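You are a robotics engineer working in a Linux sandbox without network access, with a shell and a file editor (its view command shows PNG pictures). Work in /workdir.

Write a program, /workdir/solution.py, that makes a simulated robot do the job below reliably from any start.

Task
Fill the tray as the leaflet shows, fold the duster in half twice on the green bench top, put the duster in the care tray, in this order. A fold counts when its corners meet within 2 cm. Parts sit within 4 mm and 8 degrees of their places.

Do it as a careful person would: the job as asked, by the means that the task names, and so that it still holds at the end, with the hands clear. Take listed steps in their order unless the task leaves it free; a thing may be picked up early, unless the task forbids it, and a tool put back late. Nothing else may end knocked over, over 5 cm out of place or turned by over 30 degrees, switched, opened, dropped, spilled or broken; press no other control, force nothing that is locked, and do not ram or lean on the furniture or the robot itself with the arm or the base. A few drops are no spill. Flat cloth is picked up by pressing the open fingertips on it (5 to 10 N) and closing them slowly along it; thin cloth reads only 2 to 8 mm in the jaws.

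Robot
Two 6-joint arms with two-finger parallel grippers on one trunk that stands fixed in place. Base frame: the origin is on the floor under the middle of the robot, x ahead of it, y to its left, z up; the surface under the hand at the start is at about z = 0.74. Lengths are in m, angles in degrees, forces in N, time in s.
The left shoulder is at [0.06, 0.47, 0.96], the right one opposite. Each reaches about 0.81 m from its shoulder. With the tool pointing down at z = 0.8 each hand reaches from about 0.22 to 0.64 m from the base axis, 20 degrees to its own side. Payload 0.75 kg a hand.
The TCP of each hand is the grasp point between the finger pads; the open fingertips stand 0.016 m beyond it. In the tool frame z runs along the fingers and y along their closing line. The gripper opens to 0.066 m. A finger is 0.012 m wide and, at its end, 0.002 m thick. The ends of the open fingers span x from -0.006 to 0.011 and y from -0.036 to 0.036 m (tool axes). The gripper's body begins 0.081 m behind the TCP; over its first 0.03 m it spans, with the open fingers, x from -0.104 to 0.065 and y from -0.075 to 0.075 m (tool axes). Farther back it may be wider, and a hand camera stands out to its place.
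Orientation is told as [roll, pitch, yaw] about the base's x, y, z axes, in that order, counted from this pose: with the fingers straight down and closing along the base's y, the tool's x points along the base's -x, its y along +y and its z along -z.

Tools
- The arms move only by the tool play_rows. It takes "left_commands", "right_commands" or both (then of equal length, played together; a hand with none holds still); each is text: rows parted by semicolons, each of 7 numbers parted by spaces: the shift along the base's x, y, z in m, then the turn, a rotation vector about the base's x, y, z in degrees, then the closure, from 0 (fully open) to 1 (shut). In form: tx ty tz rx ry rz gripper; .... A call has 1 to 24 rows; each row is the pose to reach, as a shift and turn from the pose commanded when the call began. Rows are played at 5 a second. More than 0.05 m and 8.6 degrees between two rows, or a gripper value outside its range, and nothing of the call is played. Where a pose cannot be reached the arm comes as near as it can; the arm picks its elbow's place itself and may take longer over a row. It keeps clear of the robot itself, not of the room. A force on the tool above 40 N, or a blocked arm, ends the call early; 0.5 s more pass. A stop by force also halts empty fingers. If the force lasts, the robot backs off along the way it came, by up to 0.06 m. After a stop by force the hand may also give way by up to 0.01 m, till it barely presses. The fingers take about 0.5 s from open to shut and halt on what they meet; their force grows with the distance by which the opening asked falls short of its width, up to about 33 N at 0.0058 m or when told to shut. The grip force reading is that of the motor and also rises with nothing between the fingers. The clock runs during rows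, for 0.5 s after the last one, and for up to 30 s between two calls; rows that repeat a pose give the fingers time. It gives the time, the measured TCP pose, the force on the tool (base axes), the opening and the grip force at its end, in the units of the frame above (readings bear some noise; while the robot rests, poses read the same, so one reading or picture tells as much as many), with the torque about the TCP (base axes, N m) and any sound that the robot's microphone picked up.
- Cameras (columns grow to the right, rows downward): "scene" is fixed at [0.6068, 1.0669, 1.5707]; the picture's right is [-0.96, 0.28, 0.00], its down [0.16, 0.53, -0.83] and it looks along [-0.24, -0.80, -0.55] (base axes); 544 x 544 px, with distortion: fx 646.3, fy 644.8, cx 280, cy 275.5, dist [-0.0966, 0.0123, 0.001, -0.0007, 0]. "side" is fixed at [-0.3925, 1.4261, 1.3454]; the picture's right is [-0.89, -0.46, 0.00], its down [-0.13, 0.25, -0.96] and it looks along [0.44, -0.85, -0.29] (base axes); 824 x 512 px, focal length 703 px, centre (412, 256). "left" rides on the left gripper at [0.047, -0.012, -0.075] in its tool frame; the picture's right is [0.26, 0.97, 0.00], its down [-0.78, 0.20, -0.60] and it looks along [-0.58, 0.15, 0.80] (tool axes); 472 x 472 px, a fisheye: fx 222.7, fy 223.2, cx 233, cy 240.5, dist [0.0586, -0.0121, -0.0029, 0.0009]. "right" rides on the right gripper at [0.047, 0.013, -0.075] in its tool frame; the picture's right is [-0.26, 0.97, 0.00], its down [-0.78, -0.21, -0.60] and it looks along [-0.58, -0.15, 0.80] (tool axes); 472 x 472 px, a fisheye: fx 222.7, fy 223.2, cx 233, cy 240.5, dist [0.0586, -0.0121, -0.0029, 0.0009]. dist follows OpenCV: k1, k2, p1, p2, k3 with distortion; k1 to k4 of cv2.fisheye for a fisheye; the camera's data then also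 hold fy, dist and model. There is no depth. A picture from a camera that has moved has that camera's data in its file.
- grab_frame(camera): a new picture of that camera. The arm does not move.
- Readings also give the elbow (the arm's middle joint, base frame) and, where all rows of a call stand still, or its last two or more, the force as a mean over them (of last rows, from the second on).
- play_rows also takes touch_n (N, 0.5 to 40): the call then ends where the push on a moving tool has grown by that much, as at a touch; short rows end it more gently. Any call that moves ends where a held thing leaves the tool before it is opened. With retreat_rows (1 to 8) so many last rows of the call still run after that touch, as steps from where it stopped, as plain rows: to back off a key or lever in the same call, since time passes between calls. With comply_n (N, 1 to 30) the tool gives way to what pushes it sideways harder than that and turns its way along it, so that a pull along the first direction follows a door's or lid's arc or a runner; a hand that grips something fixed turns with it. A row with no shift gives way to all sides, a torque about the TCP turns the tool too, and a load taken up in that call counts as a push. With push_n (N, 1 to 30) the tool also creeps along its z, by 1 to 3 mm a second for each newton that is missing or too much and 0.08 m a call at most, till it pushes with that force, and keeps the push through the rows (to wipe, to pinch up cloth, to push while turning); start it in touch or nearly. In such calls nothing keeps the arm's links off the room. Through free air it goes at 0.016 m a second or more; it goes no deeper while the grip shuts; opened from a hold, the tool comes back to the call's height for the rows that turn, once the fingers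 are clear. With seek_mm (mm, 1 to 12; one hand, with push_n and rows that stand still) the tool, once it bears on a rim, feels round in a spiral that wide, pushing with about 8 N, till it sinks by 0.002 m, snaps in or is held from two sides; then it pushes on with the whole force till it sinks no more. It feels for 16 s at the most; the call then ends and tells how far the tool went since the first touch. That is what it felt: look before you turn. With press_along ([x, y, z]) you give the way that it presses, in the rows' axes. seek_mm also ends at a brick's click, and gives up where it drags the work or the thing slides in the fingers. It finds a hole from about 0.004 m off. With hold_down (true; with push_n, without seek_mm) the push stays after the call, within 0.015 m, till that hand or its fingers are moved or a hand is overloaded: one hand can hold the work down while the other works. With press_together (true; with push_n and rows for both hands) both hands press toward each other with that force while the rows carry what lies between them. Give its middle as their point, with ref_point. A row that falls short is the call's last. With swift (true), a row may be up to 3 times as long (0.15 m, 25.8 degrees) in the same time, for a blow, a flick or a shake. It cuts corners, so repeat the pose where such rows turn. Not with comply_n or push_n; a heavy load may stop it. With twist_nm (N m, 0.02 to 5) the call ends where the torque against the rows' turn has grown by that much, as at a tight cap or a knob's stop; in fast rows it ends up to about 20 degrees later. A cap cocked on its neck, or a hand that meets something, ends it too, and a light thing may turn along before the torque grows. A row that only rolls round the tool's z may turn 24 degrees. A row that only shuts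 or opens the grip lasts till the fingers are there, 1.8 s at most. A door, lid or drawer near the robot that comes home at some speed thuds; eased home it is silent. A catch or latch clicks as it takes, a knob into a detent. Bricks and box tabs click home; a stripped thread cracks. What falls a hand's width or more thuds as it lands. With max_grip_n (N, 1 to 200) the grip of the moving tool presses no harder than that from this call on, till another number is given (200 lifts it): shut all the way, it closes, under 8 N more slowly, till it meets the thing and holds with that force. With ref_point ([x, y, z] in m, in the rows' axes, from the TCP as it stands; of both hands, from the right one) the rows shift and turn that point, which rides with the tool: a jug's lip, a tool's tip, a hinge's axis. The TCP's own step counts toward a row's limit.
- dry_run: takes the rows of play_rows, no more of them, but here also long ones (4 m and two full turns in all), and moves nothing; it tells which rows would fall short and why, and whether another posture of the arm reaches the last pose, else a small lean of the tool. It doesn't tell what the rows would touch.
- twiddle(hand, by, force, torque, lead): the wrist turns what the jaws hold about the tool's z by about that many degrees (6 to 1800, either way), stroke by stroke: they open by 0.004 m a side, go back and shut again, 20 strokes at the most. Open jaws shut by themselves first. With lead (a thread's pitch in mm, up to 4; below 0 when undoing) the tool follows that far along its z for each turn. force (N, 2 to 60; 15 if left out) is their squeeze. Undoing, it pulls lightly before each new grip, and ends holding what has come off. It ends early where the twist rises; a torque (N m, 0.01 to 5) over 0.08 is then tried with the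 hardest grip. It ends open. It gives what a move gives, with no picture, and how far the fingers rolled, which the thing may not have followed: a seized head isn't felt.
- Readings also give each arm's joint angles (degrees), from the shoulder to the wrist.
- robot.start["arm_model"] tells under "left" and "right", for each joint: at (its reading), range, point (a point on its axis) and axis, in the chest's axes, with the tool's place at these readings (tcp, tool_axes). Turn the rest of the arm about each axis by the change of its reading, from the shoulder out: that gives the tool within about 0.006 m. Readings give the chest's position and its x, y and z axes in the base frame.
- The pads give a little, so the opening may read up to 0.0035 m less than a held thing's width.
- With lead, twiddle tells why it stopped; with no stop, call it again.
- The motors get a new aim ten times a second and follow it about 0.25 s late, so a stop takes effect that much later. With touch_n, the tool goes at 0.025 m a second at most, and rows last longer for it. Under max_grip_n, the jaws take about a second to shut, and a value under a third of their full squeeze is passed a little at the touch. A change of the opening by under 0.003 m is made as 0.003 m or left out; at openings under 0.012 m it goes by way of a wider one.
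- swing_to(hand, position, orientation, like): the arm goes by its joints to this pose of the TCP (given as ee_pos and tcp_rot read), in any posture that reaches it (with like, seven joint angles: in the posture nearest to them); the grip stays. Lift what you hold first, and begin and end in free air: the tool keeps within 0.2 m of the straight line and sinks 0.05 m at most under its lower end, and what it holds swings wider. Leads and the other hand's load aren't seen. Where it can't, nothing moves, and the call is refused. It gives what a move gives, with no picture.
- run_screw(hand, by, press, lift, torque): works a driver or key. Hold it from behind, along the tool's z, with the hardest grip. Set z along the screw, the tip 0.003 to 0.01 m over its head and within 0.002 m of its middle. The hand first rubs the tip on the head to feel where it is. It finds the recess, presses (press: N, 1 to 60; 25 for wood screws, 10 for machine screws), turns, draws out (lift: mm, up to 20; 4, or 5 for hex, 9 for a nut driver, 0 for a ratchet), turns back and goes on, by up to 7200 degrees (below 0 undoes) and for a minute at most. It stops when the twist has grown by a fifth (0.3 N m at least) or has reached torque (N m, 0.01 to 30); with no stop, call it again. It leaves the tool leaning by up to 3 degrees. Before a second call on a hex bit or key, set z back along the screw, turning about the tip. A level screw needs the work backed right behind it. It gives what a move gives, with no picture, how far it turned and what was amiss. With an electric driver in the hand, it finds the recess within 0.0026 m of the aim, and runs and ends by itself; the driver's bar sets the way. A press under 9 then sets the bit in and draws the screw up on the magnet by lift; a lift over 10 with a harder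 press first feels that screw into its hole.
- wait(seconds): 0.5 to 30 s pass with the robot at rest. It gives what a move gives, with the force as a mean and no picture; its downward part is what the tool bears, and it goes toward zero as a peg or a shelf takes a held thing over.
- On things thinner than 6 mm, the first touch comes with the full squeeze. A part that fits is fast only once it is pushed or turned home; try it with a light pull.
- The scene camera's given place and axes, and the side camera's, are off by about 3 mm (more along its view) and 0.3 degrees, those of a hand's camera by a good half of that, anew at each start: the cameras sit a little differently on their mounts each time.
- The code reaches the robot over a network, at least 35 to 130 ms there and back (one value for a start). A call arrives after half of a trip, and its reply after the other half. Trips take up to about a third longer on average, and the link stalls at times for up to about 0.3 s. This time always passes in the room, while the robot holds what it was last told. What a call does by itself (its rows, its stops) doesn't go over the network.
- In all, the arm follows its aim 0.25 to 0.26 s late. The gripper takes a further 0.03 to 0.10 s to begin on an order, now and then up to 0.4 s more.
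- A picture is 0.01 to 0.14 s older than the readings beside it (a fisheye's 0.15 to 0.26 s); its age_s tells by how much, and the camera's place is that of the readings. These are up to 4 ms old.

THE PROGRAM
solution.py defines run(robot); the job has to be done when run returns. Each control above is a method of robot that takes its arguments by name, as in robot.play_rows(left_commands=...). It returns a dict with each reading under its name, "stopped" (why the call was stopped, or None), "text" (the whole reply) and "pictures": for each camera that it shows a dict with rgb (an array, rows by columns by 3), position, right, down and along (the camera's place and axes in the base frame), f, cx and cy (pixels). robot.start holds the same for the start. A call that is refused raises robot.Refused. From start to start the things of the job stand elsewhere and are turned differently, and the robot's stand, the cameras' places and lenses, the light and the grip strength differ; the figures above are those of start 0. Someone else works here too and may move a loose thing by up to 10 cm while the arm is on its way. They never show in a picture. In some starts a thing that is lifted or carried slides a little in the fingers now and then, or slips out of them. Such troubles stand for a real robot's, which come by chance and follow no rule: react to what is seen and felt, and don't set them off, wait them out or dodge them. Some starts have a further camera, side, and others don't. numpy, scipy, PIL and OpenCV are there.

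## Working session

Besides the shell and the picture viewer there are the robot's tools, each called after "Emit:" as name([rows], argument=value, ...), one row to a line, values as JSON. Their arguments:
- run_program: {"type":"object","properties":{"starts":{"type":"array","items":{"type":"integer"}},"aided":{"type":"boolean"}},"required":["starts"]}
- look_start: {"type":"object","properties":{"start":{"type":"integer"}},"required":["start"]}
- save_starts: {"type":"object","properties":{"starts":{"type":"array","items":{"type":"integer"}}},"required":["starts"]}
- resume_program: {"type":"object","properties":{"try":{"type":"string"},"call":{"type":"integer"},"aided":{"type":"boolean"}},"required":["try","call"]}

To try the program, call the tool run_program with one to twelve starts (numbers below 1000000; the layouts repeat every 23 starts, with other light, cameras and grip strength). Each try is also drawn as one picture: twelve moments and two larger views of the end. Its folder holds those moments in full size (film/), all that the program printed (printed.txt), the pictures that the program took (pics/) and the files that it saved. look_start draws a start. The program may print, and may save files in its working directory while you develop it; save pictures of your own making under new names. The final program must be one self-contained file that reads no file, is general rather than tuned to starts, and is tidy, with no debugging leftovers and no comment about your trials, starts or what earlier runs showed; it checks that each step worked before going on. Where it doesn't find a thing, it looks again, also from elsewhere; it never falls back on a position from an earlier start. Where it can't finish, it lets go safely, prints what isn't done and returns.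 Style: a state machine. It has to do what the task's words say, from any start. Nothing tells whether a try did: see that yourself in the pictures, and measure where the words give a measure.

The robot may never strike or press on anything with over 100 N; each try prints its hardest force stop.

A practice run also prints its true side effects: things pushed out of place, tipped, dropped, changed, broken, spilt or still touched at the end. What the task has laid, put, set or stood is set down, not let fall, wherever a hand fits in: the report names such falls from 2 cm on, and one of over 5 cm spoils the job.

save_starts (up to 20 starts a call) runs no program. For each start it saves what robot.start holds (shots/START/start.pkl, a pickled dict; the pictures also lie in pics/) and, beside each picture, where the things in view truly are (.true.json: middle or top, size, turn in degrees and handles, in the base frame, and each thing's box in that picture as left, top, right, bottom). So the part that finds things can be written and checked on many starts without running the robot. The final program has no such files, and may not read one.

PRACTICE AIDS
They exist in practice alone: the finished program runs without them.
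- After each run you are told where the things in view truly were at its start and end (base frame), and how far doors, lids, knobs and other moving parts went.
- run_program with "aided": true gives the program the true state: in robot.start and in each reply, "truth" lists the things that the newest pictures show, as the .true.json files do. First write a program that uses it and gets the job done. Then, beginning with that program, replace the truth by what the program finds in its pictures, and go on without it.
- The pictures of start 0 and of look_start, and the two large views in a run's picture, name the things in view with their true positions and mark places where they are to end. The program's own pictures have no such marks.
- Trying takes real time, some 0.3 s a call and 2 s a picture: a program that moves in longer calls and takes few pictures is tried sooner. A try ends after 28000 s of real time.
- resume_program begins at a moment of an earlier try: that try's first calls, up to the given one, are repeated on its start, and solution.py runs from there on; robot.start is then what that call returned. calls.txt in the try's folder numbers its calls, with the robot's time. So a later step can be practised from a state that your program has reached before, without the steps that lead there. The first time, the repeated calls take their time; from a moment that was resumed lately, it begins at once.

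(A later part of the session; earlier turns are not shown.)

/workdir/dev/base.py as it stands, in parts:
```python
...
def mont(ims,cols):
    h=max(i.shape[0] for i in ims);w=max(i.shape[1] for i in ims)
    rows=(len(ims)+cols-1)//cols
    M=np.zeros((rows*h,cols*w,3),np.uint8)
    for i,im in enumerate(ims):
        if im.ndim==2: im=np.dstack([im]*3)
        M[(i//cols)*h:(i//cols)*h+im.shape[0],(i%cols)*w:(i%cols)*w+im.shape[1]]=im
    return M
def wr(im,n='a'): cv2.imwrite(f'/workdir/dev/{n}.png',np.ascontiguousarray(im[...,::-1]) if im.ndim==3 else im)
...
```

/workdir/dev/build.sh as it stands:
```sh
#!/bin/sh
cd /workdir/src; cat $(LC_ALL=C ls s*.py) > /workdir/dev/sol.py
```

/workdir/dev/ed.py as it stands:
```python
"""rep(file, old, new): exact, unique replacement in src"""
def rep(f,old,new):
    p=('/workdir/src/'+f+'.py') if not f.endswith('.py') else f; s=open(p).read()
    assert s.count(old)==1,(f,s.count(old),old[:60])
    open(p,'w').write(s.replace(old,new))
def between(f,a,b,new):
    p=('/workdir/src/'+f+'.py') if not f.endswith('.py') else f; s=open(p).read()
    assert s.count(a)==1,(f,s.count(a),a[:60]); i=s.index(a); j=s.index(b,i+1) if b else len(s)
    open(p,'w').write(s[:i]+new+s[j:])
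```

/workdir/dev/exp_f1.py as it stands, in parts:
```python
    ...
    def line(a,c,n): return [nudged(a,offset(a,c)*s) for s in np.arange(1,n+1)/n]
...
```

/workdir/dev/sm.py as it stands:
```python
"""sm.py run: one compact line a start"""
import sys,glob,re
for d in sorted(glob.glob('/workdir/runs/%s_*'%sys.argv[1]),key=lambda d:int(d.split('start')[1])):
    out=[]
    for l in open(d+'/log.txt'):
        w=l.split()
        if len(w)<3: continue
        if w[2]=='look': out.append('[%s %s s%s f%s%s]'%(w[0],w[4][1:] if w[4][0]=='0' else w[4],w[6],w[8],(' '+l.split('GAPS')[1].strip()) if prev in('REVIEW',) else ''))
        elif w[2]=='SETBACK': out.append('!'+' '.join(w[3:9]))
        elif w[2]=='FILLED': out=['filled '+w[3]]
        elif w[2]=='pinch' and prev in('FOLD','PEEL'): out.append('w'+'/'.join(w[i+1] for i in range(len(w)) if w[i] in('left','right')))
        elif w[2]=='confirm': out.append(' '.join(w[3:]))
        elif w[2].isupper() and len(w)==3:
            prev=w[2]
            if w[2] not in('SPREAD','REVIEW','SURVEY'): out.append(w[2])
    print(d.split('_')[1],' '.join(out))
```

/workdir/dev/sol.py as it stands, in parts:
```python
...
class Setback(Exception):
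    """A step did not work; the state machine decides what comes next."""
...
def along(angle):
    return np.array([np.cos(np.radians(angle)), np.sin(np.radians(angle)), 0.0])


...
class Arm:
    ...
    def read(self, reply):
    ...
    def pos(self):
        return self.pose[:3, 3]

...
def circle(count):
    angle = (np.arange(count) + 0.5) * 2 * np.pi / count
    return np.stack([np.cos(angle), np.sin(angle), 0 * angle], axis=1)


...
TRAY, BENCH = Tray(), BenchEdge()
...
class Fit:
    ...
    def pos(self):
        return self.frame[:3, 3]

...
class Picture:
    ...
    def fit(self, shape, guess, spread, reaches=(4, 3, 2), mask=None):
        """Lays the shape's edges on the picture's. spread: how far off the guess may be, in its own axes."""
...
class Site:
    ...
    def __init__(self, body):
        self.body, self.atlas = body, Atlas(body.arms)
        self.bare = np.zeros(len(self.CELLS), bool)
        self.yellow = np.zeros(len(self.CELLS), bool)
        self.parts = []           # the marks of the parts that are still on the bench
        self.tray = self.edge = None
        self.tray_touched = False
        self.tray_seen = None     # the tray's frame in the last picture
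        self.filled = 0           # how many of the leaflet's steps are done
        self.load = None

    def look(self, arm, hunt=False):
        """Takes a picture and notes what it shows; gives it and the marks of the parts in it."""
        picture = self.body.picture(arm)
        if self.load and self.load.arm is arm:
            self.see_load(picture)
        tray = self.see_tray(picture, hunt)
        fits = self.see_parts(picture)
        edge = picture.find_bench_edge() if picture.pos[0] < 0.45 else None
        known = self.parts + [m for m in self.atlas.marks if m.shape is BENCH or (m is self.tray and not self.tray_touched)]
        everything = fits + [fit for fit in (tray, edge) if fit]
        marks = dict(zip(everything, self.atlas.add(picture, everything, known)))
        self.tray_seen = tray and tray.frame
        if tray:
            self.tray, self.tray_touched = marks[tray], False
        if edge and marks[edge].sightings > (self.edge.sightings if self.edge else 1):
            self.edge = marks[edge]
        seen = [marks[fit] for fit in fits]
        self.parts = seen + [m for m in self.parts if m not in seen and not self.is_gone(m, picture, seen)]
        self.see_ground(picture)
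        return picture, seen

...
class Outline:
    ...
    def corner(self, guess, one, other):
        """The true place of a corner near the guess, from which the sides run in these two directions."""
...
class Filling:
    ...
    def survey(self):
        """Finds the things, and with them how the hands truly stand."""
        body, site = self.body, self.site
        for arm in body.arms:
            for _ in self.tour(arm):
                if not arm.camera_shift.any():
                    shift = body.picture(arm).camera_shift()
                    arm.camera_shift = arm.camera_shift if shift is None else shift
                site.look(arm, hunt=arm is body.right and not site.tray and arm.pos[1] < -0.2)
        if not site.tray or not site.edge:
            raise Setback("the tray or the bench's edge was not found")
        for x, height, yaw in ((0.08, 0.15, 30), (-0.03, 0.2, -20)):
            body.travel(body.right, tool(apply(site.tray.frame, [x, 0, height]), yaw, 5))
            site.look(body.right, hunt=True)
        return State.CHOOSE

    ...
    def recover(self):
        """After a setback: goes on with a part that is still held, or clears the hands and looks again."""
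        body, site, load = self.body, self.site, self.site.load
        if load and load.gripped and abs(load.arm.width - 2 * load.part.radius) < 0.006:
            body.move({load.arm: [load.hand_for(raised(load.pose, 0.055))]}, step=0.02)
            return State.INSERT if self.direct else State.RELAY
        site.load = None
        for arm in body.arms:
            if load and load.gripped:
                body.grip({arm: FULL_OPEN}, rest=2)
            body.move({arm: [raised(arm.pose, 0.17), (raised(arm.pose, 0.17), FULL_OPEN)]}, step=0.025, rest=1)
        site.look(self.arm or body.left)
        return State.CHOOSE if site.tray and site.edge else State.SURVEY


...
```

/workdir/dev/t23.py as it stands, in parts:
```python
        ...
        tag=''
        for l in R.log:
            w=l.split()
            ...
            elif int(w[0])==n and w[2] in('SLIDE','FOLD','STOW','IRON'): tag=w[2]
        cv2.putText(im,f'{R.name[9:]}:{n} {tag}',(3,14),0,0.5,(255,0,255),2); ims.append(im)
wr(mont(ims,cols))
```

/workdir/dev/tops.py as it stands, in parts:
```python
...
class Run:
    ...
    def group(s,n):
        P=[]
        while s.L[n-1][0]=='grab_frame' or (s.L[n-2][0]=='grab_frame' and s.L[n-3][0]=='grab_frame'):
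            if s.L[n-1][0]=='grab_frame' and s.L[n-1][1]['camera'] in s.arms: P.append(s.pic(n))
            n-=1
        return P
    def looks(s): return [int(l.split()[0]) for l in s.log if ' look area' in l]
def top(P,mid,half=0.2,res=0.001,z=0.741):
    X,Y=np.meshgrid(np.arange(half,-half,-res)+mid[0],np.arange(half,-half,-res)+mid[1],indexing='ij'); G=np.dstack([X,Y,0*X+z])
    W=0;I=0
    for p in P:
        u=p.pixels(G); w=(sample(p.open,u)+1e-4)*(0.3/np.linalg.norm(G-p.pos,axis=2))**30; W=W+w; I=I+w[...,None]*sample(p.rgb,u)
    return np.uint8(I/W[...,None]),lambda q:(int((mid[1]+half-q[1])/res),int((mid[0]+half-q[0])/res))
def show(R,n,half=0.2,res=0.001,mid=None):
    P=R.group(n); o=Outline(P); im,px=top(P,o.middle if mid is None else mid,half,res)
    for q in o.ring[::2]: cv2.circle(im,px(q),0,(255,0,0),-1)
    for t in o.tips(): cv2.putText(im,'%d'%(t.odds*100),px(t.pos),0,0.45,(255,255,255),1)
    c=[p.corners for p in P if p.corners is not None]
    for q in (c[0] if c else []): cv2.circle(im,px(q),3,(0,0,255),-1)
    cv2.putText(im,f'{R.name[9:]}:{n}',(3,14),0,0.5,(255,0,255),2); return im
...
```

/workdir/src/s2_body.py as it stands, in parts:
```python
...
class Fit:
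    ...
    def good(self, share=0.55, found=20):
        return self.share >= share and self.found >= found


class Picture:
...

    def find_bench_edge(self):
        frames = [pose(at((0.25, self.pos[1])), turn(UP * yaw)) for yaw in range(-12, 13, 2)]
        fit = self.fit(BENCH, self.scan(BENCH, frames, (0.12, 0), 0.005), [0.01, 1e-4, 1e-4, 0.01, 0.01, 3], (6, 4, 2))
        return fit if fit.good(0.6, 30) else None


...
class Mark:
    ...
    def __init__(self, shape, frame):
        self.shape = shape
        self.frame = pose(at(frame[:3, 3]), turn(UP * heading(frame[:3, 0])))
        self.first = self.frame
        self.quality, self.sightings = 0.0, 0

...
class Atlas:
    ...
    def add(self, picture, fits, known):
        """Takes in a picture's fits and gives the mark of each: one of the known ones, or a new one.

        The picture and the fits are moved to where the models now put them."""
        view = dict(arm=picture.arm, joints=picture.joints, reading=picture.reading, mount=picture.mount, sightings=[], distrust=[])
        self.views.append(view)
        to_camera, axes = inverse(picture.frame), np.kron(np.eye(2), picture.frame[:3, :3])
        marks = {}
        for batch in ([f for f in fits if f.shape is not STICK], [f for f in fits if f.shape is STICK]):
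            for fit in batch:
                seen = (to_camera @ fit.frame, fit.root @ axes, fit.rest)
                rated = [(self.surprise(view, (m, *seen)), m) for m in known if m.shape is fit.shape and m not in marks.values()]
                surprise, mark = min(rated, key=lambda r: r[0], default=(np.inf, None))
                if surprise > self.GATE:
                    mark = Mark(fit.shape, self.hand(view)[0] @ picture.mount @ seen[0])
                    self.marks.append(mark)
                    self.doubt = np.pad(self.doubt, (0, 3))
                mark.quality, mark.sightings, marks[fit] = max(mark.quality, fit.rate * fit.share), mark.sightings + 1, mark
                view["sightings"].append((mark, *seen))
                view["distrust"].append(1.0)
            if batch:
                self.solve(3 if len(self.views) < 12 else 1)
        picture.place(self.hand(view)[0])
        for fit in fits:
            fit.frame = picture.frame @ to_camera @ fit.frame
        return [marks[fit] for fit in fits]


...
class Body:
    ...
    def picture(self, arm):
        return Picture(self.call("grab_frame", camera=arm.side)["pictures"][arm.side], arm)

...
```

```bash
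cd /workdir/dev && python3 - <<'E'
from ed import *
rep('s3_site','''        edge = picture.find_bench_edge() if picture.pos[0] < 0.45 else None
        known = self.parts + [m for m in self.atlas.marks if m.shape is BENCH or (m is self.tray and not self.tray_touched)]
        everything = fits + [fit for fit in (tray, edge) if fit]
''','''        known = self.parts + ([self.tray] if self.tray and not self.tray_touched else [])
        everything = fits + ([tray] if tray else [])
''')
rep('s3_site','''        if edge and marks[edge].sightings > (self.edge.sightings if self.edge else 1):
            self.edge = marks[edge]
''','')
rep('s3_site','self.tray = self.edge = None','self.tray = None')
rep('s2_body','self.quality, self.sightings = 0.0, 0','self.quality = 0.0')
rep('s2_body','mark.quality, mark.sightings, marks[fit] = max(mark.quality, fit.rate * fit.share), mark.sightings + 1, mark','mark.quality, marks[fit] = max(mark.quality, fit.rate * fit.share), mark')
rep('s2_body','''    def find_bench_edge(self):
''','''    def find_bench_edge(self):
        """The x of the bench's front edge, abreast of the camera; None if it doesn't show."""
''')
rep('s2_body','return fit if fit.good(0.6, 30) else None','return fit.pos[0] if fit.good(0.6, 30) else None')
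rep('s4_parts','''        if not site.tray or not site.edge:
            raise Setback("the tray or the bench's edge was not found")''','''        if not site.tray:
            raise Setback("the tray was not found")''')
rep('s4_parts','State.CHOOSE if site.tray and site.edge else','State.CHOOSE if site.tray else')
E
./build.sh; cat > t31.py <<'E'
from tops import *
for s in sys.argv[1:]:
    R=Run('067_start'+s); print(s,[[round(1e3*(p.find_bench_edge() or 0)) for p in R.group(n)] for n in R.looks()[:8]])
E
python3 t31.py 0 1 3 8 9 10; sed -i "s/if w\[2\]=='choose_tips'/XXX/" t23.py; python3 - <<'E'
s=open('/workdir/dev/t23.py').read()
a=s.index("        for l in R.log:"); b=s.index("        cv2.putText(im,f'{R.name")
s=s[:a]+'''        k=[i for i,l in enumerate(R.log) if l.startswith('%d '%n) and ' look area' in l][0]
        for l in R.log[k+1:]:
            w=l.split()
            if ' look area' in l: break
            if len(w)==3 and w[2].isupper() and not tag: tag=w[2]
            if len(w)>2 and w[2]=='press':
                for m,yaw in re.findall(r'\\[([^\\]]*)\\](-?\\d+)',l):
                    q=np.array(m.split(),float)/1e3; d=along(float(yaw)+90)[:2]*0.02; cv2.line(im,px(q-d),px(q+d),(0,0,0),2)
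            if len(w)>2 and w[2]=='SETBACK': tag+='!'
'''+s[b:]
open('/workdir/dev/t23.py','w').write(s)
E
python3 t23.py 6 067s0:all12 067s3:all12 067s9:all12
```

```text
0 [[0, 0], [231, 231, 0, 0], [230, 230], [0, 0], [230, 0], [230, 0], [0, 0], [230, 229, 230, 0]]
1 [[0, 0], [280, 283, 0, 283], [0, 283], [0, 283], [0, 283], [0, 282], [0, 283], [0, 282]]
3 [[0, 0, 0, 0], [232, 230, 0, 0], [0, 230], [0, 230], [232, 230, 0, 230], [0, 230], [0, 230], [0, 230]]
8 [[0, 0, 0, 0], [224, 228, 0, 0], [223, 226], [0, 0], [222, 225], [0, 225], [222, 225], [222, 225]]
9 [[0, 0], [232, 0], [231, 0], [0, 0], [0, 0], [0, 0], [231, 234], [232, 0]]
10 [[0, 0], [0, 0], [0, 0], [0, 0], [0, 0], [0, 0], [0, 0], [0, 0]]
```

View /workdir/dev/a.png

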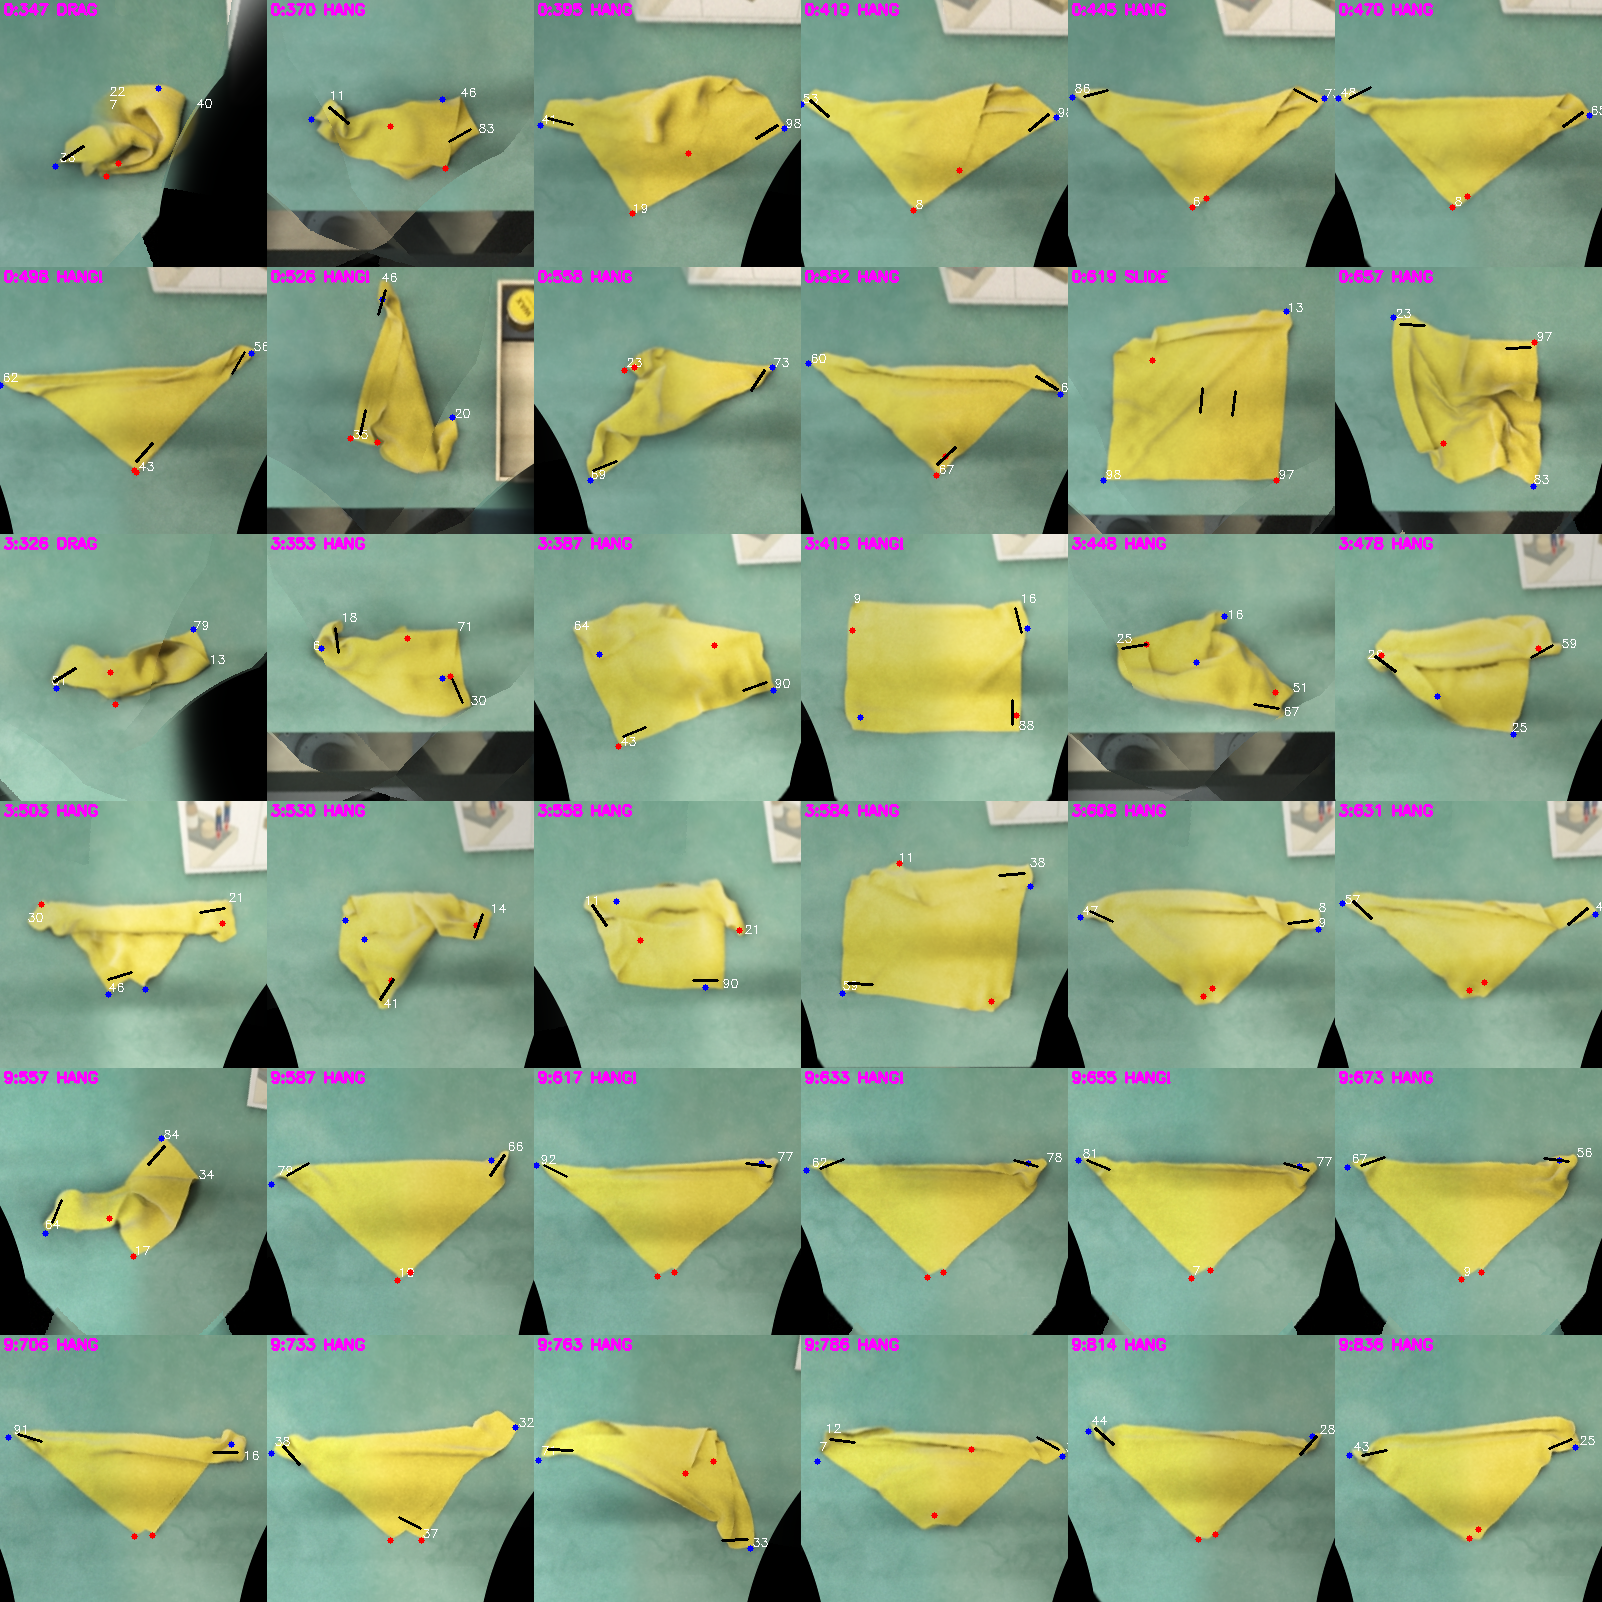

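```bash
cd /workdir/dev && python3 sm.py 049 | cut -c1-900; sed -n '/def spread/,/def take/p' /tmp/src_ctx8/s5_cloth.py
```

```text
start0 [56 .26 s22 f169] DRAG [84 .34 s1000 f274] HANG [113 .59 s27 f103] HANG [138 .96 s15 f18] HANG [169 .91 s17 f21] SLIDE [189 .61 s20 f126] HANG [212 .93 s13 f18] HANG [245 .83 s23 f70] HANG [273 .83 s12 f60] HANG !the duster slipped out of the [297 .45 s30 f133] HANG [325 .59 s30 f176] DRAG [347 .24 s18 f209] DRAG
start1 [53 .26 s28 f209] DRAG [82 .25 s31 f200] DRAG [103 .23 s23 f204] DRAG [128 .29 s31 f178] DRAG [155 .37 s25 f171] HANG [185 .41 s9 f150] HANG [212 .79 s18 f118] HANG [236 .97 s12 f20] SLIDE [255 .77 s9 f60] HANG [279 .98 s12 f15] SLIDE [300 .80 s9 f63] HANG [338 .91 s16 f38] HANG
start2 [53 .22 s20 f202] DRAG [79 .43 s1000 f1711] HANG [104 .54 s18 f160] HANG [134 .93 s16 f35] HANG [156 .90 s27 f21] SLIDE [172 .86 s26 f27] HANG [194 1.01 s5 f9] FOLD w2.2/12.2 [223 .52 s4 f12 21:3 30:9] SLIDE [238 .51 s7 f11 21:4 30:9] FOLD w8.1/2.7 [264 .29 s33 f49 10:17 20:54 21:69 30:51 31:67 32:7] [267 .29 s33 f139] DRAG [287 .48 s32 f139] DRAG [306 .45 s26 f211]
start3 [59 .21 s25 f212] DRAG [76 .27 s18 f211] DRAG [96 .38 s37 f151] DRAG [115 .32 s1000 f229] HANG [141 .47 s17 f144] DRAG [163 .29 s21 f193] DRAG [190 .24 s13 f229] DRAG [214 .49 s22 f108] HANG [244 .80 s15 f63] HANG [274 .87 s17 f39] HANG [303 .87 s19 f50] HANG [336 .88 s22 f38] HANG
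start4 [59 .20 s18 f203] DRAG [86 .29 s1000 f171] DRAG !the duster slipped out of the [105 .29 s18 f239] DRAG [127 .41 s29 f162] HANG !the duster slipped out of the [152 .41 s16 f138] HANG [178 .59 s22 f173] DRAG [200 .31 s14 f195] HANG [229 .46 s25 f174] HANG [252 .94 s17 f14] SLIDE [269 .77 s15 f59] HANG [294 1.00 s9 f8] FOLD w2.1/2.1 [323 .53 s4 f13 21:16 30:10] SLIDE
start5 [56 .22 s17 f207] DRAG [75 .27 s23 f187] DRAG [99 .42 s25 f191] HANG !stopped in row 6 (right hand): [117 .25 s24 f156] DRAG [140 .25 s23 f246] DRAG !the duster slipped out of the [162 .27 s22 f229] DRAG !the duster slipped out of the [186 .28 s20 f228] DRAG [203 .35 s43 f223] HANG [226 .64 s38 f122] HANG [259 .72 s11 f75] DRAG [280 .29 s18 f255] DRAG [299 .30 s19 f246] DRAG
start6 [56 .22 s27 f195] DRAG [82 .39 s23 f221] HANG [112 .79 s23 f40] HANG [138 .87 s41 f29] HANG [166 .66 s12 f78] HANG !left hand out of reach, approached [191 .32 s16 f168] HANG !the duster slipped out of the [215 .09 s1000 f286] DRAG !the duster slipped out of the [238 .09 s1000 f207] DRAG !the duster slipped out of the [262 .09 s1000 f208] DRAG !the duster slipped out of the [292 .09 s1000 f1444] DRAG !stopped in row 10 (right hand): !the duster was not found on !the duster was not found on !the duster was not found on !the duster was not found on
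start7 [59 .23 s24 f189] DRAG [82 .28 s18 f204] DRAG [105 .31 s19 f173] HANG [132 .39 s14 f185] DRAG [154 .35 s15 f130] HANG [179 .92 s7 f37] HANG [206 .84 s21 f72] HANG [234 .98 s11 f12] FOLD w1.6/2.2 [259 .49 s8 f15 10:6 32:7] SLIDE [280 .49 s8 f17 10:6 32:8] FOLD w3.0/2.2 [309 .26 s14 f19 10:2 20:22 21:22 30:16 31:17 32:28] STOW CONFIRM GAPS 10:3 20:20 21:19 30:14 31:15 32:31
start8 [59 .23 s30 f183] DRAG [82 .41 s35 f211] DRAG [104 .35 s31 f142] HANG [131 .82 s10 f86] HANG [164 .97 s9 f12] FOLD w2.0/2.2 [195 .51 s14 f17 10:33 32:14] SLIDE [212 .51 s14 f21 10:34 32:14] FOLD w2.5/2.7 [239 .27 s9 f27 10:47 20:15 21:36 30:2 31:47 32:16] STOW CONFIRM GAPS 10:45 20:15 21:34 30:2 31:44 32:15
start9 [55 .28 s31 f203] DRAG !the duster slipped out of the [74 .27 s29 f260] DRAG !stopped in row 4 (left hand): [90 .29 s1000 f846] DRAG [112 .38 s24 f130] HANG !the duster slipped out of the [135 .23 s18 f204] DRAG [154 .30 s26 f253] DRAG [172 .32 s21 f145] HANG [196 .45 s22 f172] HANG [229 .90 s12 f60] HANG !stopped in row 10 (left hand): [254 .47 s21 f146] HANG [279 1.00 s9 f13] FOLD w2.0/2.6 [307 .51 s19 f22 21:14 30:25] SLIDE
start10 [55 .19 s16 f189] DRAG [81 .45 s24 f147] HANG [108 .85 s23 f43] HANG !the duster slipped out of the [130 .36 s14 f102] DRAG [157 .38 s16 f175] HANG !the duster slipped out of the [176 .32 s47 f161] HANG !the duster slipped out of the [196 .24 s14 f165] DRAG [215 .49 s25 f169] DRAG [241 .35 s20 f198] HANG [267 .36 s43 f210] HANG [298 .97 s14 f7] HANG [330 1.01 s6 f7] FOLD w1.9/2.7
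start11 [53 .20 s18 f217] DRAG [75 .25 s32 f169] DRAG [102 .48 s27 f120] HANG !the duster slipped out of the [124 .23 s1000 f1010] DRAG [144 .57 s38 f127] DRAG [167 .56 s29 f147] DRAG [190 .31 s18 f206] DRAG [212 .33 s20 f195] HANG [245 .39 s20 f196] DRAG [264 .46 s16 f134] DRAG [287 .45 s21 f222] HANG [319 .46 s16 f159] DRAG !the duster slipped out of the
    def spread(self):
        """Looks how the duster lies and chooses the next step to get it flat."""
        self.folds = 0
        outline = self.look()
        if outline.misfit(SIDE, SIDE) < 0.025 and outline.area > 0.85 * SIDE ** 2:
            cuts = np.array([outline.gap(corner) for corner in outline.corners])
            if 0.007 < cuts.max() < 0.04 and self.ironings < 0:
                self.plan = outline.corners[cuts.argmax()]
                return State.IRON
            facing = np.array([heading(side) - 90 for side in np.roll(outline.corners, -1, axis=0) - outline.corners])
            if outline.stray < 0.012 and outline.misfit(SIDE, SIDE) < 0.014:
                return self.bring(wrap(-facing[0], 90), 15) or State.FOLD
            best = np.argmin(cuts + np.roll(cuts, -1) + 0.00003 * np.abs(wrap(facing)))
            if self.bring(wrap(-facing[best]), 30):
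                return State.SLIDE
        return self.choose_tips(outline)

    def bring(self, turned, slack):
        """Plans a slide, if the duster has to be turned by more than the slack or lies off its place."""
        self.plan = np.clip(turned, -100, 100)
        return State.SLIDE if abs(turned) > slack or dist(self.outline.middle, self.place) > 0.05 else None

    def choose_tips(self, outline):
        """Plans to take two neighbouring corners if the outline shows such, else a single tip."""
        left, right = self.body.arms
        tips = [tip for tip in outline.tips() if tip.pos[0] > self.front + 0.005]
        chance = {tip: (tip.odds + 0.05) * self.random.uniform(0.7, 1) for tip in tips}
        best, self.plan = 0.02, None
        for a, b in ((a, b) for a in tips for b in tips if a.pos[1] > b.pos[1] - 0.03 and outline.area > 0.3 * SIDE ** 2):
            score = chance[a] * chance[b] * np.interp(dist(a.pos, b.pos) / SIDE, [0.6, 0.9, 1.03, 1.08], [0.3, 1, 1, 0], 0)
            way = np.sign(np.cross(a.pos - b.pos, outline.middle - b.pos)[2])
            hands = {}
            for arm, tip, sign in ((left, a, way), (right, b, -way)):
                edge = tip.inward + 45 * sign
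                hands[arm] = self.level(arm, tip.pos + 0.029 * along(edge) + 0.011 * along(edge - 90 * sign), edge)
            if all(hand is not None for hand in hands.values()) and score * (0.8 + 0.2 * way) > best:
                best, self.plan = score * (0.8 + 0.2 * way), (hands, {left: a.inward, right: b.inward}, way)
        if self.plan:
            return State.HANG
        singles = [(chance[tip] * (tilt(hand) - 80), arm, hand) for arm in self.body.arms for tip in tips
                   for hand in [self.level(arm, tip.pos + 0.026 * along(tip.inward), tip.inward)] if hand is not None]
        if not singles:
            raise Setback("the duster is out of reach")
        self.plan = max(singles, key=lambda single: single[0])[1:]
        return State.DRAG

    def take(self, hands, opening):
```

```bash
cd /workdir/dev && python3 t23.py 6 067s1:all12 067s8:all18 067s10:all6
```

```text
(no output)
```

View /workdir/dev/a.png

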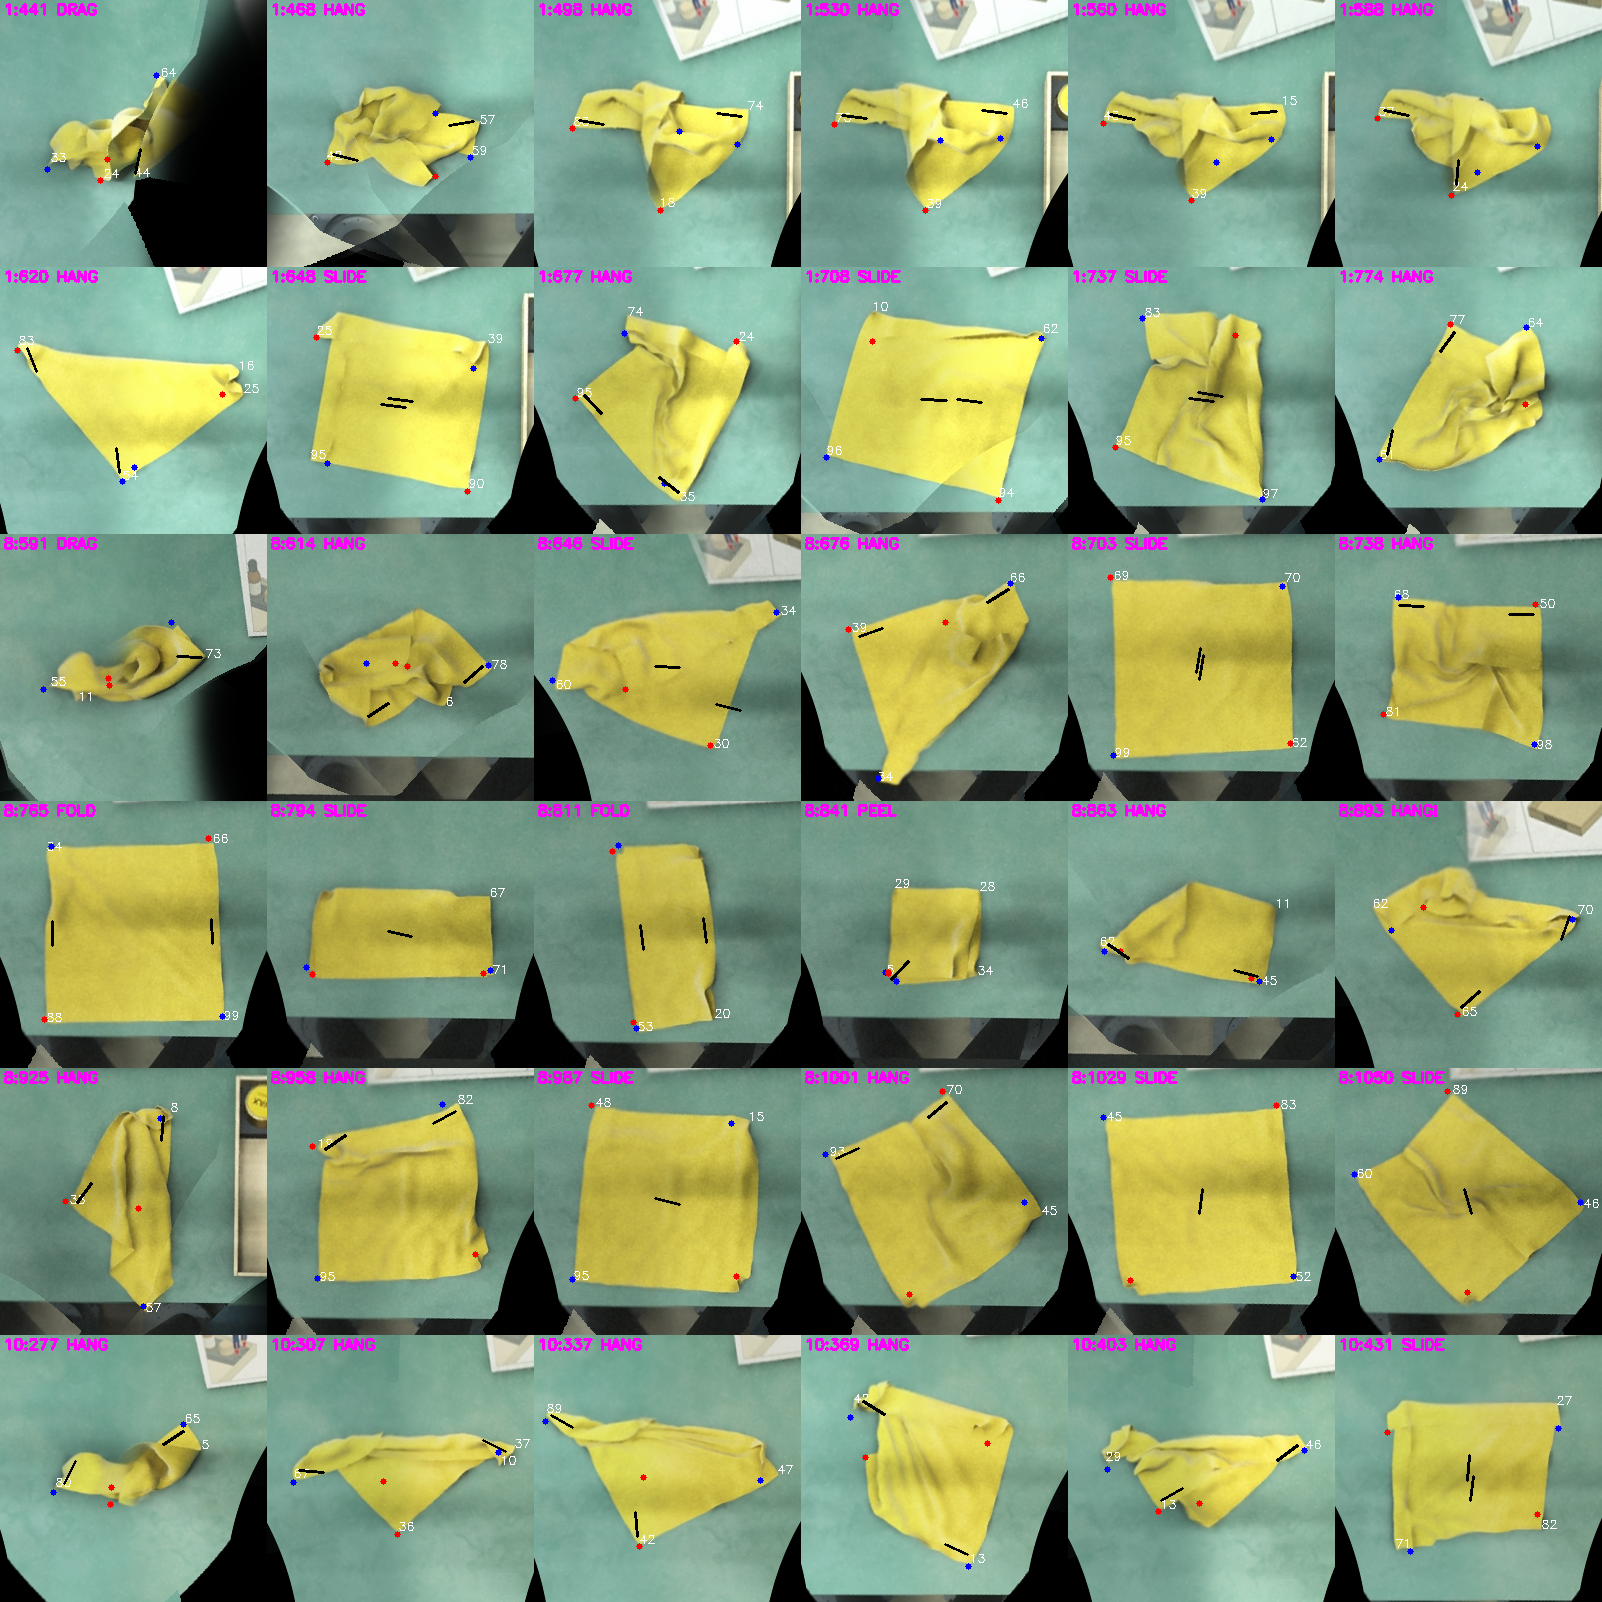

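```bash
cd /workdir/dev && grep -E "^(958|987|1001|1029|1050|1065|1087|1102|1164|1182) .*TRUE look" ../runs/067_start8/log.txt | cut -c1-150; cat > t32.py <<'E'
"""t32.py cols run:n:corner[:half] -> close top maps round a true corner from each picture"""
from tops import *
cols=int(sys.argv[1]); ims=[]
for a in sys.argv[2:]:
    w=a.split(':'); R=Run(w[0].replace('s','_start')); P=R.group(int(w[1])); half=float(w[3]) if len(w)>3 else 0.05
    c=[p.corners for p in P if p.corners is not None][0][int(w[2])]
    for p in P[:2]:
        im,px=top([p],c,half,2*half*cols/1400); cv2.circle(im,px(c),2,(0,0,255),-1); cv2.putText(im,a,(3,14),0,0.5,(255,0,255),1); ims.append(im)
wr(mont(ims,cols))
E
grep -c . ../runs/067_start8/log.txt
```

```text
958 1546   TRUE look ('(289 116 743) (329 -145 758) (575 -90 741) (507 123 744)', 0.77, 0.766)
987 1604   TRUE look ('(268 156 743) (273 -114 758) (524 -105 741) (555 125 745)', 0.93, 0.758)
1001 1630   TRUE look ('(473 187 743) (241 49 758) (393 -142 741) (577 -7 745)', 0.82, 0.764)
1029 1690   TRUE look ('(530 171 741) (262 126 759) (268 -143 741) (551 -114 748)', 0.95, 0.759)
1050 1724   TRUE look ('(452 192 741) (258 6 759) (406 -181 741) (589 39 747)', 0.79, 0.763)
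1065 1751   TRUE look ('(408 188 741) (268 -35 759) (447 -174 741) (567 83 747)', 0.73, 0.767)
1087 1794   TRUE look ('(260 156 742) (266 -112 759) (537 -145 741) (545 140 744)', 0.95, 0.759)
1102 1822   TRUE look ('(467 185 742) (241 35 759) (372 -174 741) (574 16 744)', 0.79, 0.759)
1164 1938   TRUE look ('(252 150 742) (268 -117 759) (539 -138 741) (535 148 743)', 0.96, 0.759)
1182 1973   TRUE look ('(473 187 742) (240 47 759) (380 -177 741) (579 18 743)', 0.82, 0.759)
399
```

```bash
cd /workdir && grep -n "def iron" -A22 /tmp/src_ctx8/s5_cloth.py; for f in $(grep -l " IRON" runs/*/log.txt); do echo $f; grep -E "IRON|TRUE look| look area" $f | grep -B2 -A2 IRON | cut -c1-110 | head -24; done | head -90
```

```text
171:    def iron(self):
172-        """Strokes a crumpled corner flat."""
173-        self.ironings += 1
174-        corner, middle = self.plan, self.outline.middle
175-        out = unit(corner - middle)
176-        arm = self.left if corner[1] > middle[1] else self.right
177-        anchor = self.body.other(arm)
178-        held = middle - 0.03 * out + [0, 0.07 * np.sign(anchor.shoulder[1]), 0]
179-        start, end = corner - 0.085 * out, corner + 0.012 * out
180-        hands = self.level(anchor, held, anchor.azimuth(held) + 90), self.level(arm, end, arm.azimuth(end) + 90)
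181-        if any(hand is None for hand in hands):
182-            self.plan = 0.0
183-            return State.SLIDE
184-        self.hands.iron(anchor, hands[0], arm, shifted(hands[1], start - end), end - start)
185-        return State.SPREAD
186-
187-    def slide(self):
188-        """Turns the lying duster and takes it to its place."""
189-        middle = self.outline.middle
190-        arm = self.left if middle[1] > -0.03 else self.right
191-        self.body.park(self.body.other(arm))
192-        self.spot, self.crease = self.place + [0.01, 0, 0], self.crease + self.plan
193-        self.hands.slide(arm, middle, self.spot, self.plan)
runs/047_start12/log.txt
3 314   TRUE look ('(592 126 741) (597 -136 741) (316 -161 741) (307 127 741)', 0.95, 0.754)
3 314    look area 1.00 stray 11 fit 8 cuts [ 8.0081 13.1639 13.1788  5.0912] front 228 quad [ 314. -161.  604
3 314 IRON
27 354   TRUE look ('(617 140 741) (597 -132 741) (318 -144 741) (348 142 741)', 0.9, 0.754)
27 354    look area 0.95 stray 11 fit 27 cuts [15.5125  9.4406  4.0408  1.2312] front 228 quad [ 313. -152.  5
53 399   TRUE look ('(531 141 741) (494 -112 741) (242 -117 741) (251 133 741)', 0.89, 0.758)
53 399    look area 0.93 stray 16 fit 24 cuts [12.181  22.3975  9.8436  0.8003] front 228 quad [ 260. -146.  5
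53 399 IRON
77 438   TRUE look ('(534 113 741) (526 -142 741) (269 -160 741) (254 121 741)', 0.91, 0.753)
77 438    look area 0.95 stray 12 fit 22 cuts [ 0.5572 18.7325  6.0264  8.7527] front 228 quad [ 279. -156.  5
77 438 IRON
100 476   TRUE look ('(538 107 741) (547 -143 741) (290 -172 741) (258 107 741)', 0.88, 0.754)
100 476    look area 0.92 stray 10 fit 25 cuts [ 1.6325 15.09    4.402  11.432 ] front 228 quad [ 299. -166.  
127 522   TRUE look ('(527 137 741) (504 -125 741) (249 -144 741) (250 147 742)', 0.91, 0.755)
127 522    look area 0.96 stray 15 fit 9 cuts [ 1.5776 21.6764  8.5293  4.6034] front 228 quad [ 253. -134.  5
127 522 IRON
144 553   TRUE look ('(530 120 741) (530 -137 741) (272 -158 741) (255 128 741)', 0.89, 0.751)
144 553    look area 0.94 stray 12 fit 23 cuts [ 3.2591 17.6988  4.4741 11.4627] front 228 quad [ 277. -149.  
144 553 IRON
160 582   TRUE look ('(530 124 741) (550 -132 741) (300 -174 741) (257 112 741)', 0.89, 0.751)
160 582    look area 0.93 stray 11 fit 23 cuts [ 1.3646 16.5993  4.8999 12.2839] front 228 quad [ 301. -163.  
160 582 IRON
```

```bash
cd /workdir && sed -n '/^686 /,/^780 /p' runs/067_start0/log.txt | grep -v come_down | cut -c1-200 | head -40; echo; sed -n '/^765 /,/^842 /p' runs/067_start8/log.txt | grep -v come_down | cut -c1-200 | head -36
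```

```text
686 1126   TRUE look ('(257 -145 741) (541 -135 742) (546 150 741) (258 140 747)', 0.94, 0.75)
686 1126    look area 1.00 stray 6 fit 10 cuts [1. 1. 9. 3.] front 229 quad [ 259. -146.  544. -137.  550.  156.  255.  138.] GAPS 
686 1126 FOLD
689 1128    press [403. 133.]-87/15 [ 403. -127.]-268/15
706 1161   TRUE pinched ('(285 -148 741) (518 -132 742) (509 155 741) (273 142 747)', 0.79, 0.775)
706 1161    pinch left 1.6 [398. 135. 756.] right 1.8 [ 400. -130.  753.] GAPS 
709 1165   TRUE hanging ('(303 -148 792) (338 -135 807) (341 151 791) (273 139 785)', 0.18, 0.922)
709 1165    stretch span 262 of 264 pull 3.1 widths 1.6 1.8 GAPS 10:40 32:69
712 1172   TRUE placed ('(298 -151 741) (292 -136 741) (295 157 741) (288 142 748)', 0.48, 0.762)
712 1172    tips [414. 131. 749.] [ 417. -130.  749.] GAPS 10:16 32:18
714 1175 REVIEW
717 1177   TRUE look ('(296 -150 741) (290 -136 741) (294 156 741) (287 142 749)', 0.49, 0.76)
717 1177    look area 0.52 stray 13 fit 28 cuts [17.  3. 18. 12.] front 229 quad [ 281. -155.  430. -143.  434.  146.  287.  161.] GAPS 10:15 32:18
717 1177 SLIDE
718 1181    press [357.   2.]-13/24
729 1203 REVIEW
732 1206   TRUE look ('(248 49 741) (261 58 741) (553 76 741) (538 81 749)', 0.49, 0.76)
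732 1206    look area 0.52 stray 13 fit 28 cuts [ 3. 17. 12. 18.] front 229 quad [270. -82. 562. -61. 562.  83. 247.  65.] GAPS 10:16 32:18
732 1206 FOLD
735 1208    press [406.  47.]-85/22 [414. -56.]-265/36
747 1236   TRUE pinched ('(271 50 741) (282 59 741) (536 55 741) (513 68 745)', 0.4, 0.776)
747 1236    pinch left 8.3 [399.  46. 751.] right 3.2 [411. -56. 753.] GAPS 10:14 32:27
750 1240   TRUE hanging ('(293 62 778) (304 25 755) (349 19 758) (354 49 791)', 0.11, 0.933)
750 1240    stretch span 102 of 94 pull 4.8 widths 8.3 2.5 GAPS 10:45 20:73 21:45 30:64 31:66 32:45
753 1246   TRUE placed ('(288 68 741) (262 18 741) (259 5 741) (296 54 741)', 0.24, 0.774)
753 1246    tips [415.  51. 750.] [414. -49. 753.] GAPS 10:56 20:69 21:13 30:16 31:50 32:61
755 1249 END State.REVIEW

765 1200   TRUE look ('(256 -148 741) (549 -126 741) (536 134 741) (251 145 742)', 0.94, 0.755)
765 1200    look area 1.00 stray 7 fit 11 cuts [3. 6. 4. 5.] front 222 quad [ 248. -152.  542. -138.  536.  140.  246.  147.] GAPS 
765 1200 FOLD
768 1202    press [392. 132.]-91/15 [ 396. -131.]-267/15
783 1232   TRUE pinched ('(285 -146 741) (516 -127 741) (491 163 741) (278 149 742)', 0.77, 0.776)
783 1232    pinch left 2.2 [389. 133. 755.] right 2.5 [ 392. -134.  752.] GAPS 
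786 1236   TRUE hanging ('(306 -142 790) (316 -129 787) (296 154 805) (308 149 787)', 0.13, 0.926)
786 1236    stretch span 262 of 264 pull 5.7 widths 2.2 2.5 GAPS 10:17 32:22
789 1242   TRUE placed ('(301 -145 741) (297 -134 741) (306 159 746) (294 150 744)', 0.46, 0.765)
789 1242    tips [407. 132. 748.] [ 409. -132.  747.] GAPS 10:12 32:15
791 1246 REVIEW
794 1248   TRUE look ('(301 -145 741) (297 -134 741) (306 158 745) (294 149 743)', 0.49, 0.762)
794 1248    look area 0.51 stray 9 fit 21 cuts [ 4.  7. 14. 14.] front 222 quad [ 291. -150.  431. -146.  442.  143.  287.  159.] GAPS 10:12 32:15
794 1248 SLIDE
795 1252    press [361.   4.]-13/24
808 1275 REVIEW
811 1278   TRUE look ('(246 51 741) (256 56 741) (548 81 746) (538 91 743)', 0.48, 0.762)
811 1278    look area 0.52 stray 11 fit 22 cuts [ 6. 15. 14.  7.] front 222 quad [261. -83. 553. -65. 547.  90. 239.  54.] GAPS 10:11 32:14
811 1278 FOLD
814 1280    press [396.  43.]-83/22 [408. -61.]-263/36
830 1312   TRUE pinched ('(277 59 741) (280 56 741) (518 78 749) (507 86 743)', 0.39, 0.777)
830 1312    pinch left 2.7 [390.  43. 755.] right 2.7 [405. -62. 751.] GAPS 10:4 32:15
833 1316   TRUE hanging ('(303 84 789) (312 81 789) (335 68 781) (326 77 788)', 0.08, 0.933)
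833 1316    stretch span 104 of 94 pull 5.7 widths 2.7 2.7 GAPS 10:9 20:37 21:28 30:24 31:15 32:15
836 1323   TRUE placed ('(298 90 743) (297 85 742) (283 72 741) (298 85 741)', 0.24, 0.775)
836 1323    tips [408.  53. 752.] [407. -53. 750.] GAPS 10:5 20:24 21:19 30:5 31:1 32:20
838 1326 REVIEW
841 1329   TRUE look ('(297 90 743) (296 85 742) (283 72 741) (297 85 741)', 0.27, 0.772)
841 1329    look area 0.27 stray 13 fit 18 cuts [ 7.  7.  5. 16.] front 222 quad [286. -62. 437. -70. 438.  81. 276.  89.] GAPS 10:5 20:23 21:18 30:5 31:1 32:19
841 1329 END State.STOW
841 1329 PEEL
843 1335    press [301.  66.]-133/0
853 1350   TRUE pinched ('(313 81 758) (308 89 749) (283 83 741) (298 91 741)', 0.25, 0.775)
853 1350    pinch left 2.0 [300.  69. 760.] GAPS 10:13 20:35 21:27 30:25 31:13 32:17
857 1362 SPREAD
863 1368   TRUE look ('(331 237 744) (331 210 744) (282 -19 741) (287 -6 741)', 0.38, 0.774)
```

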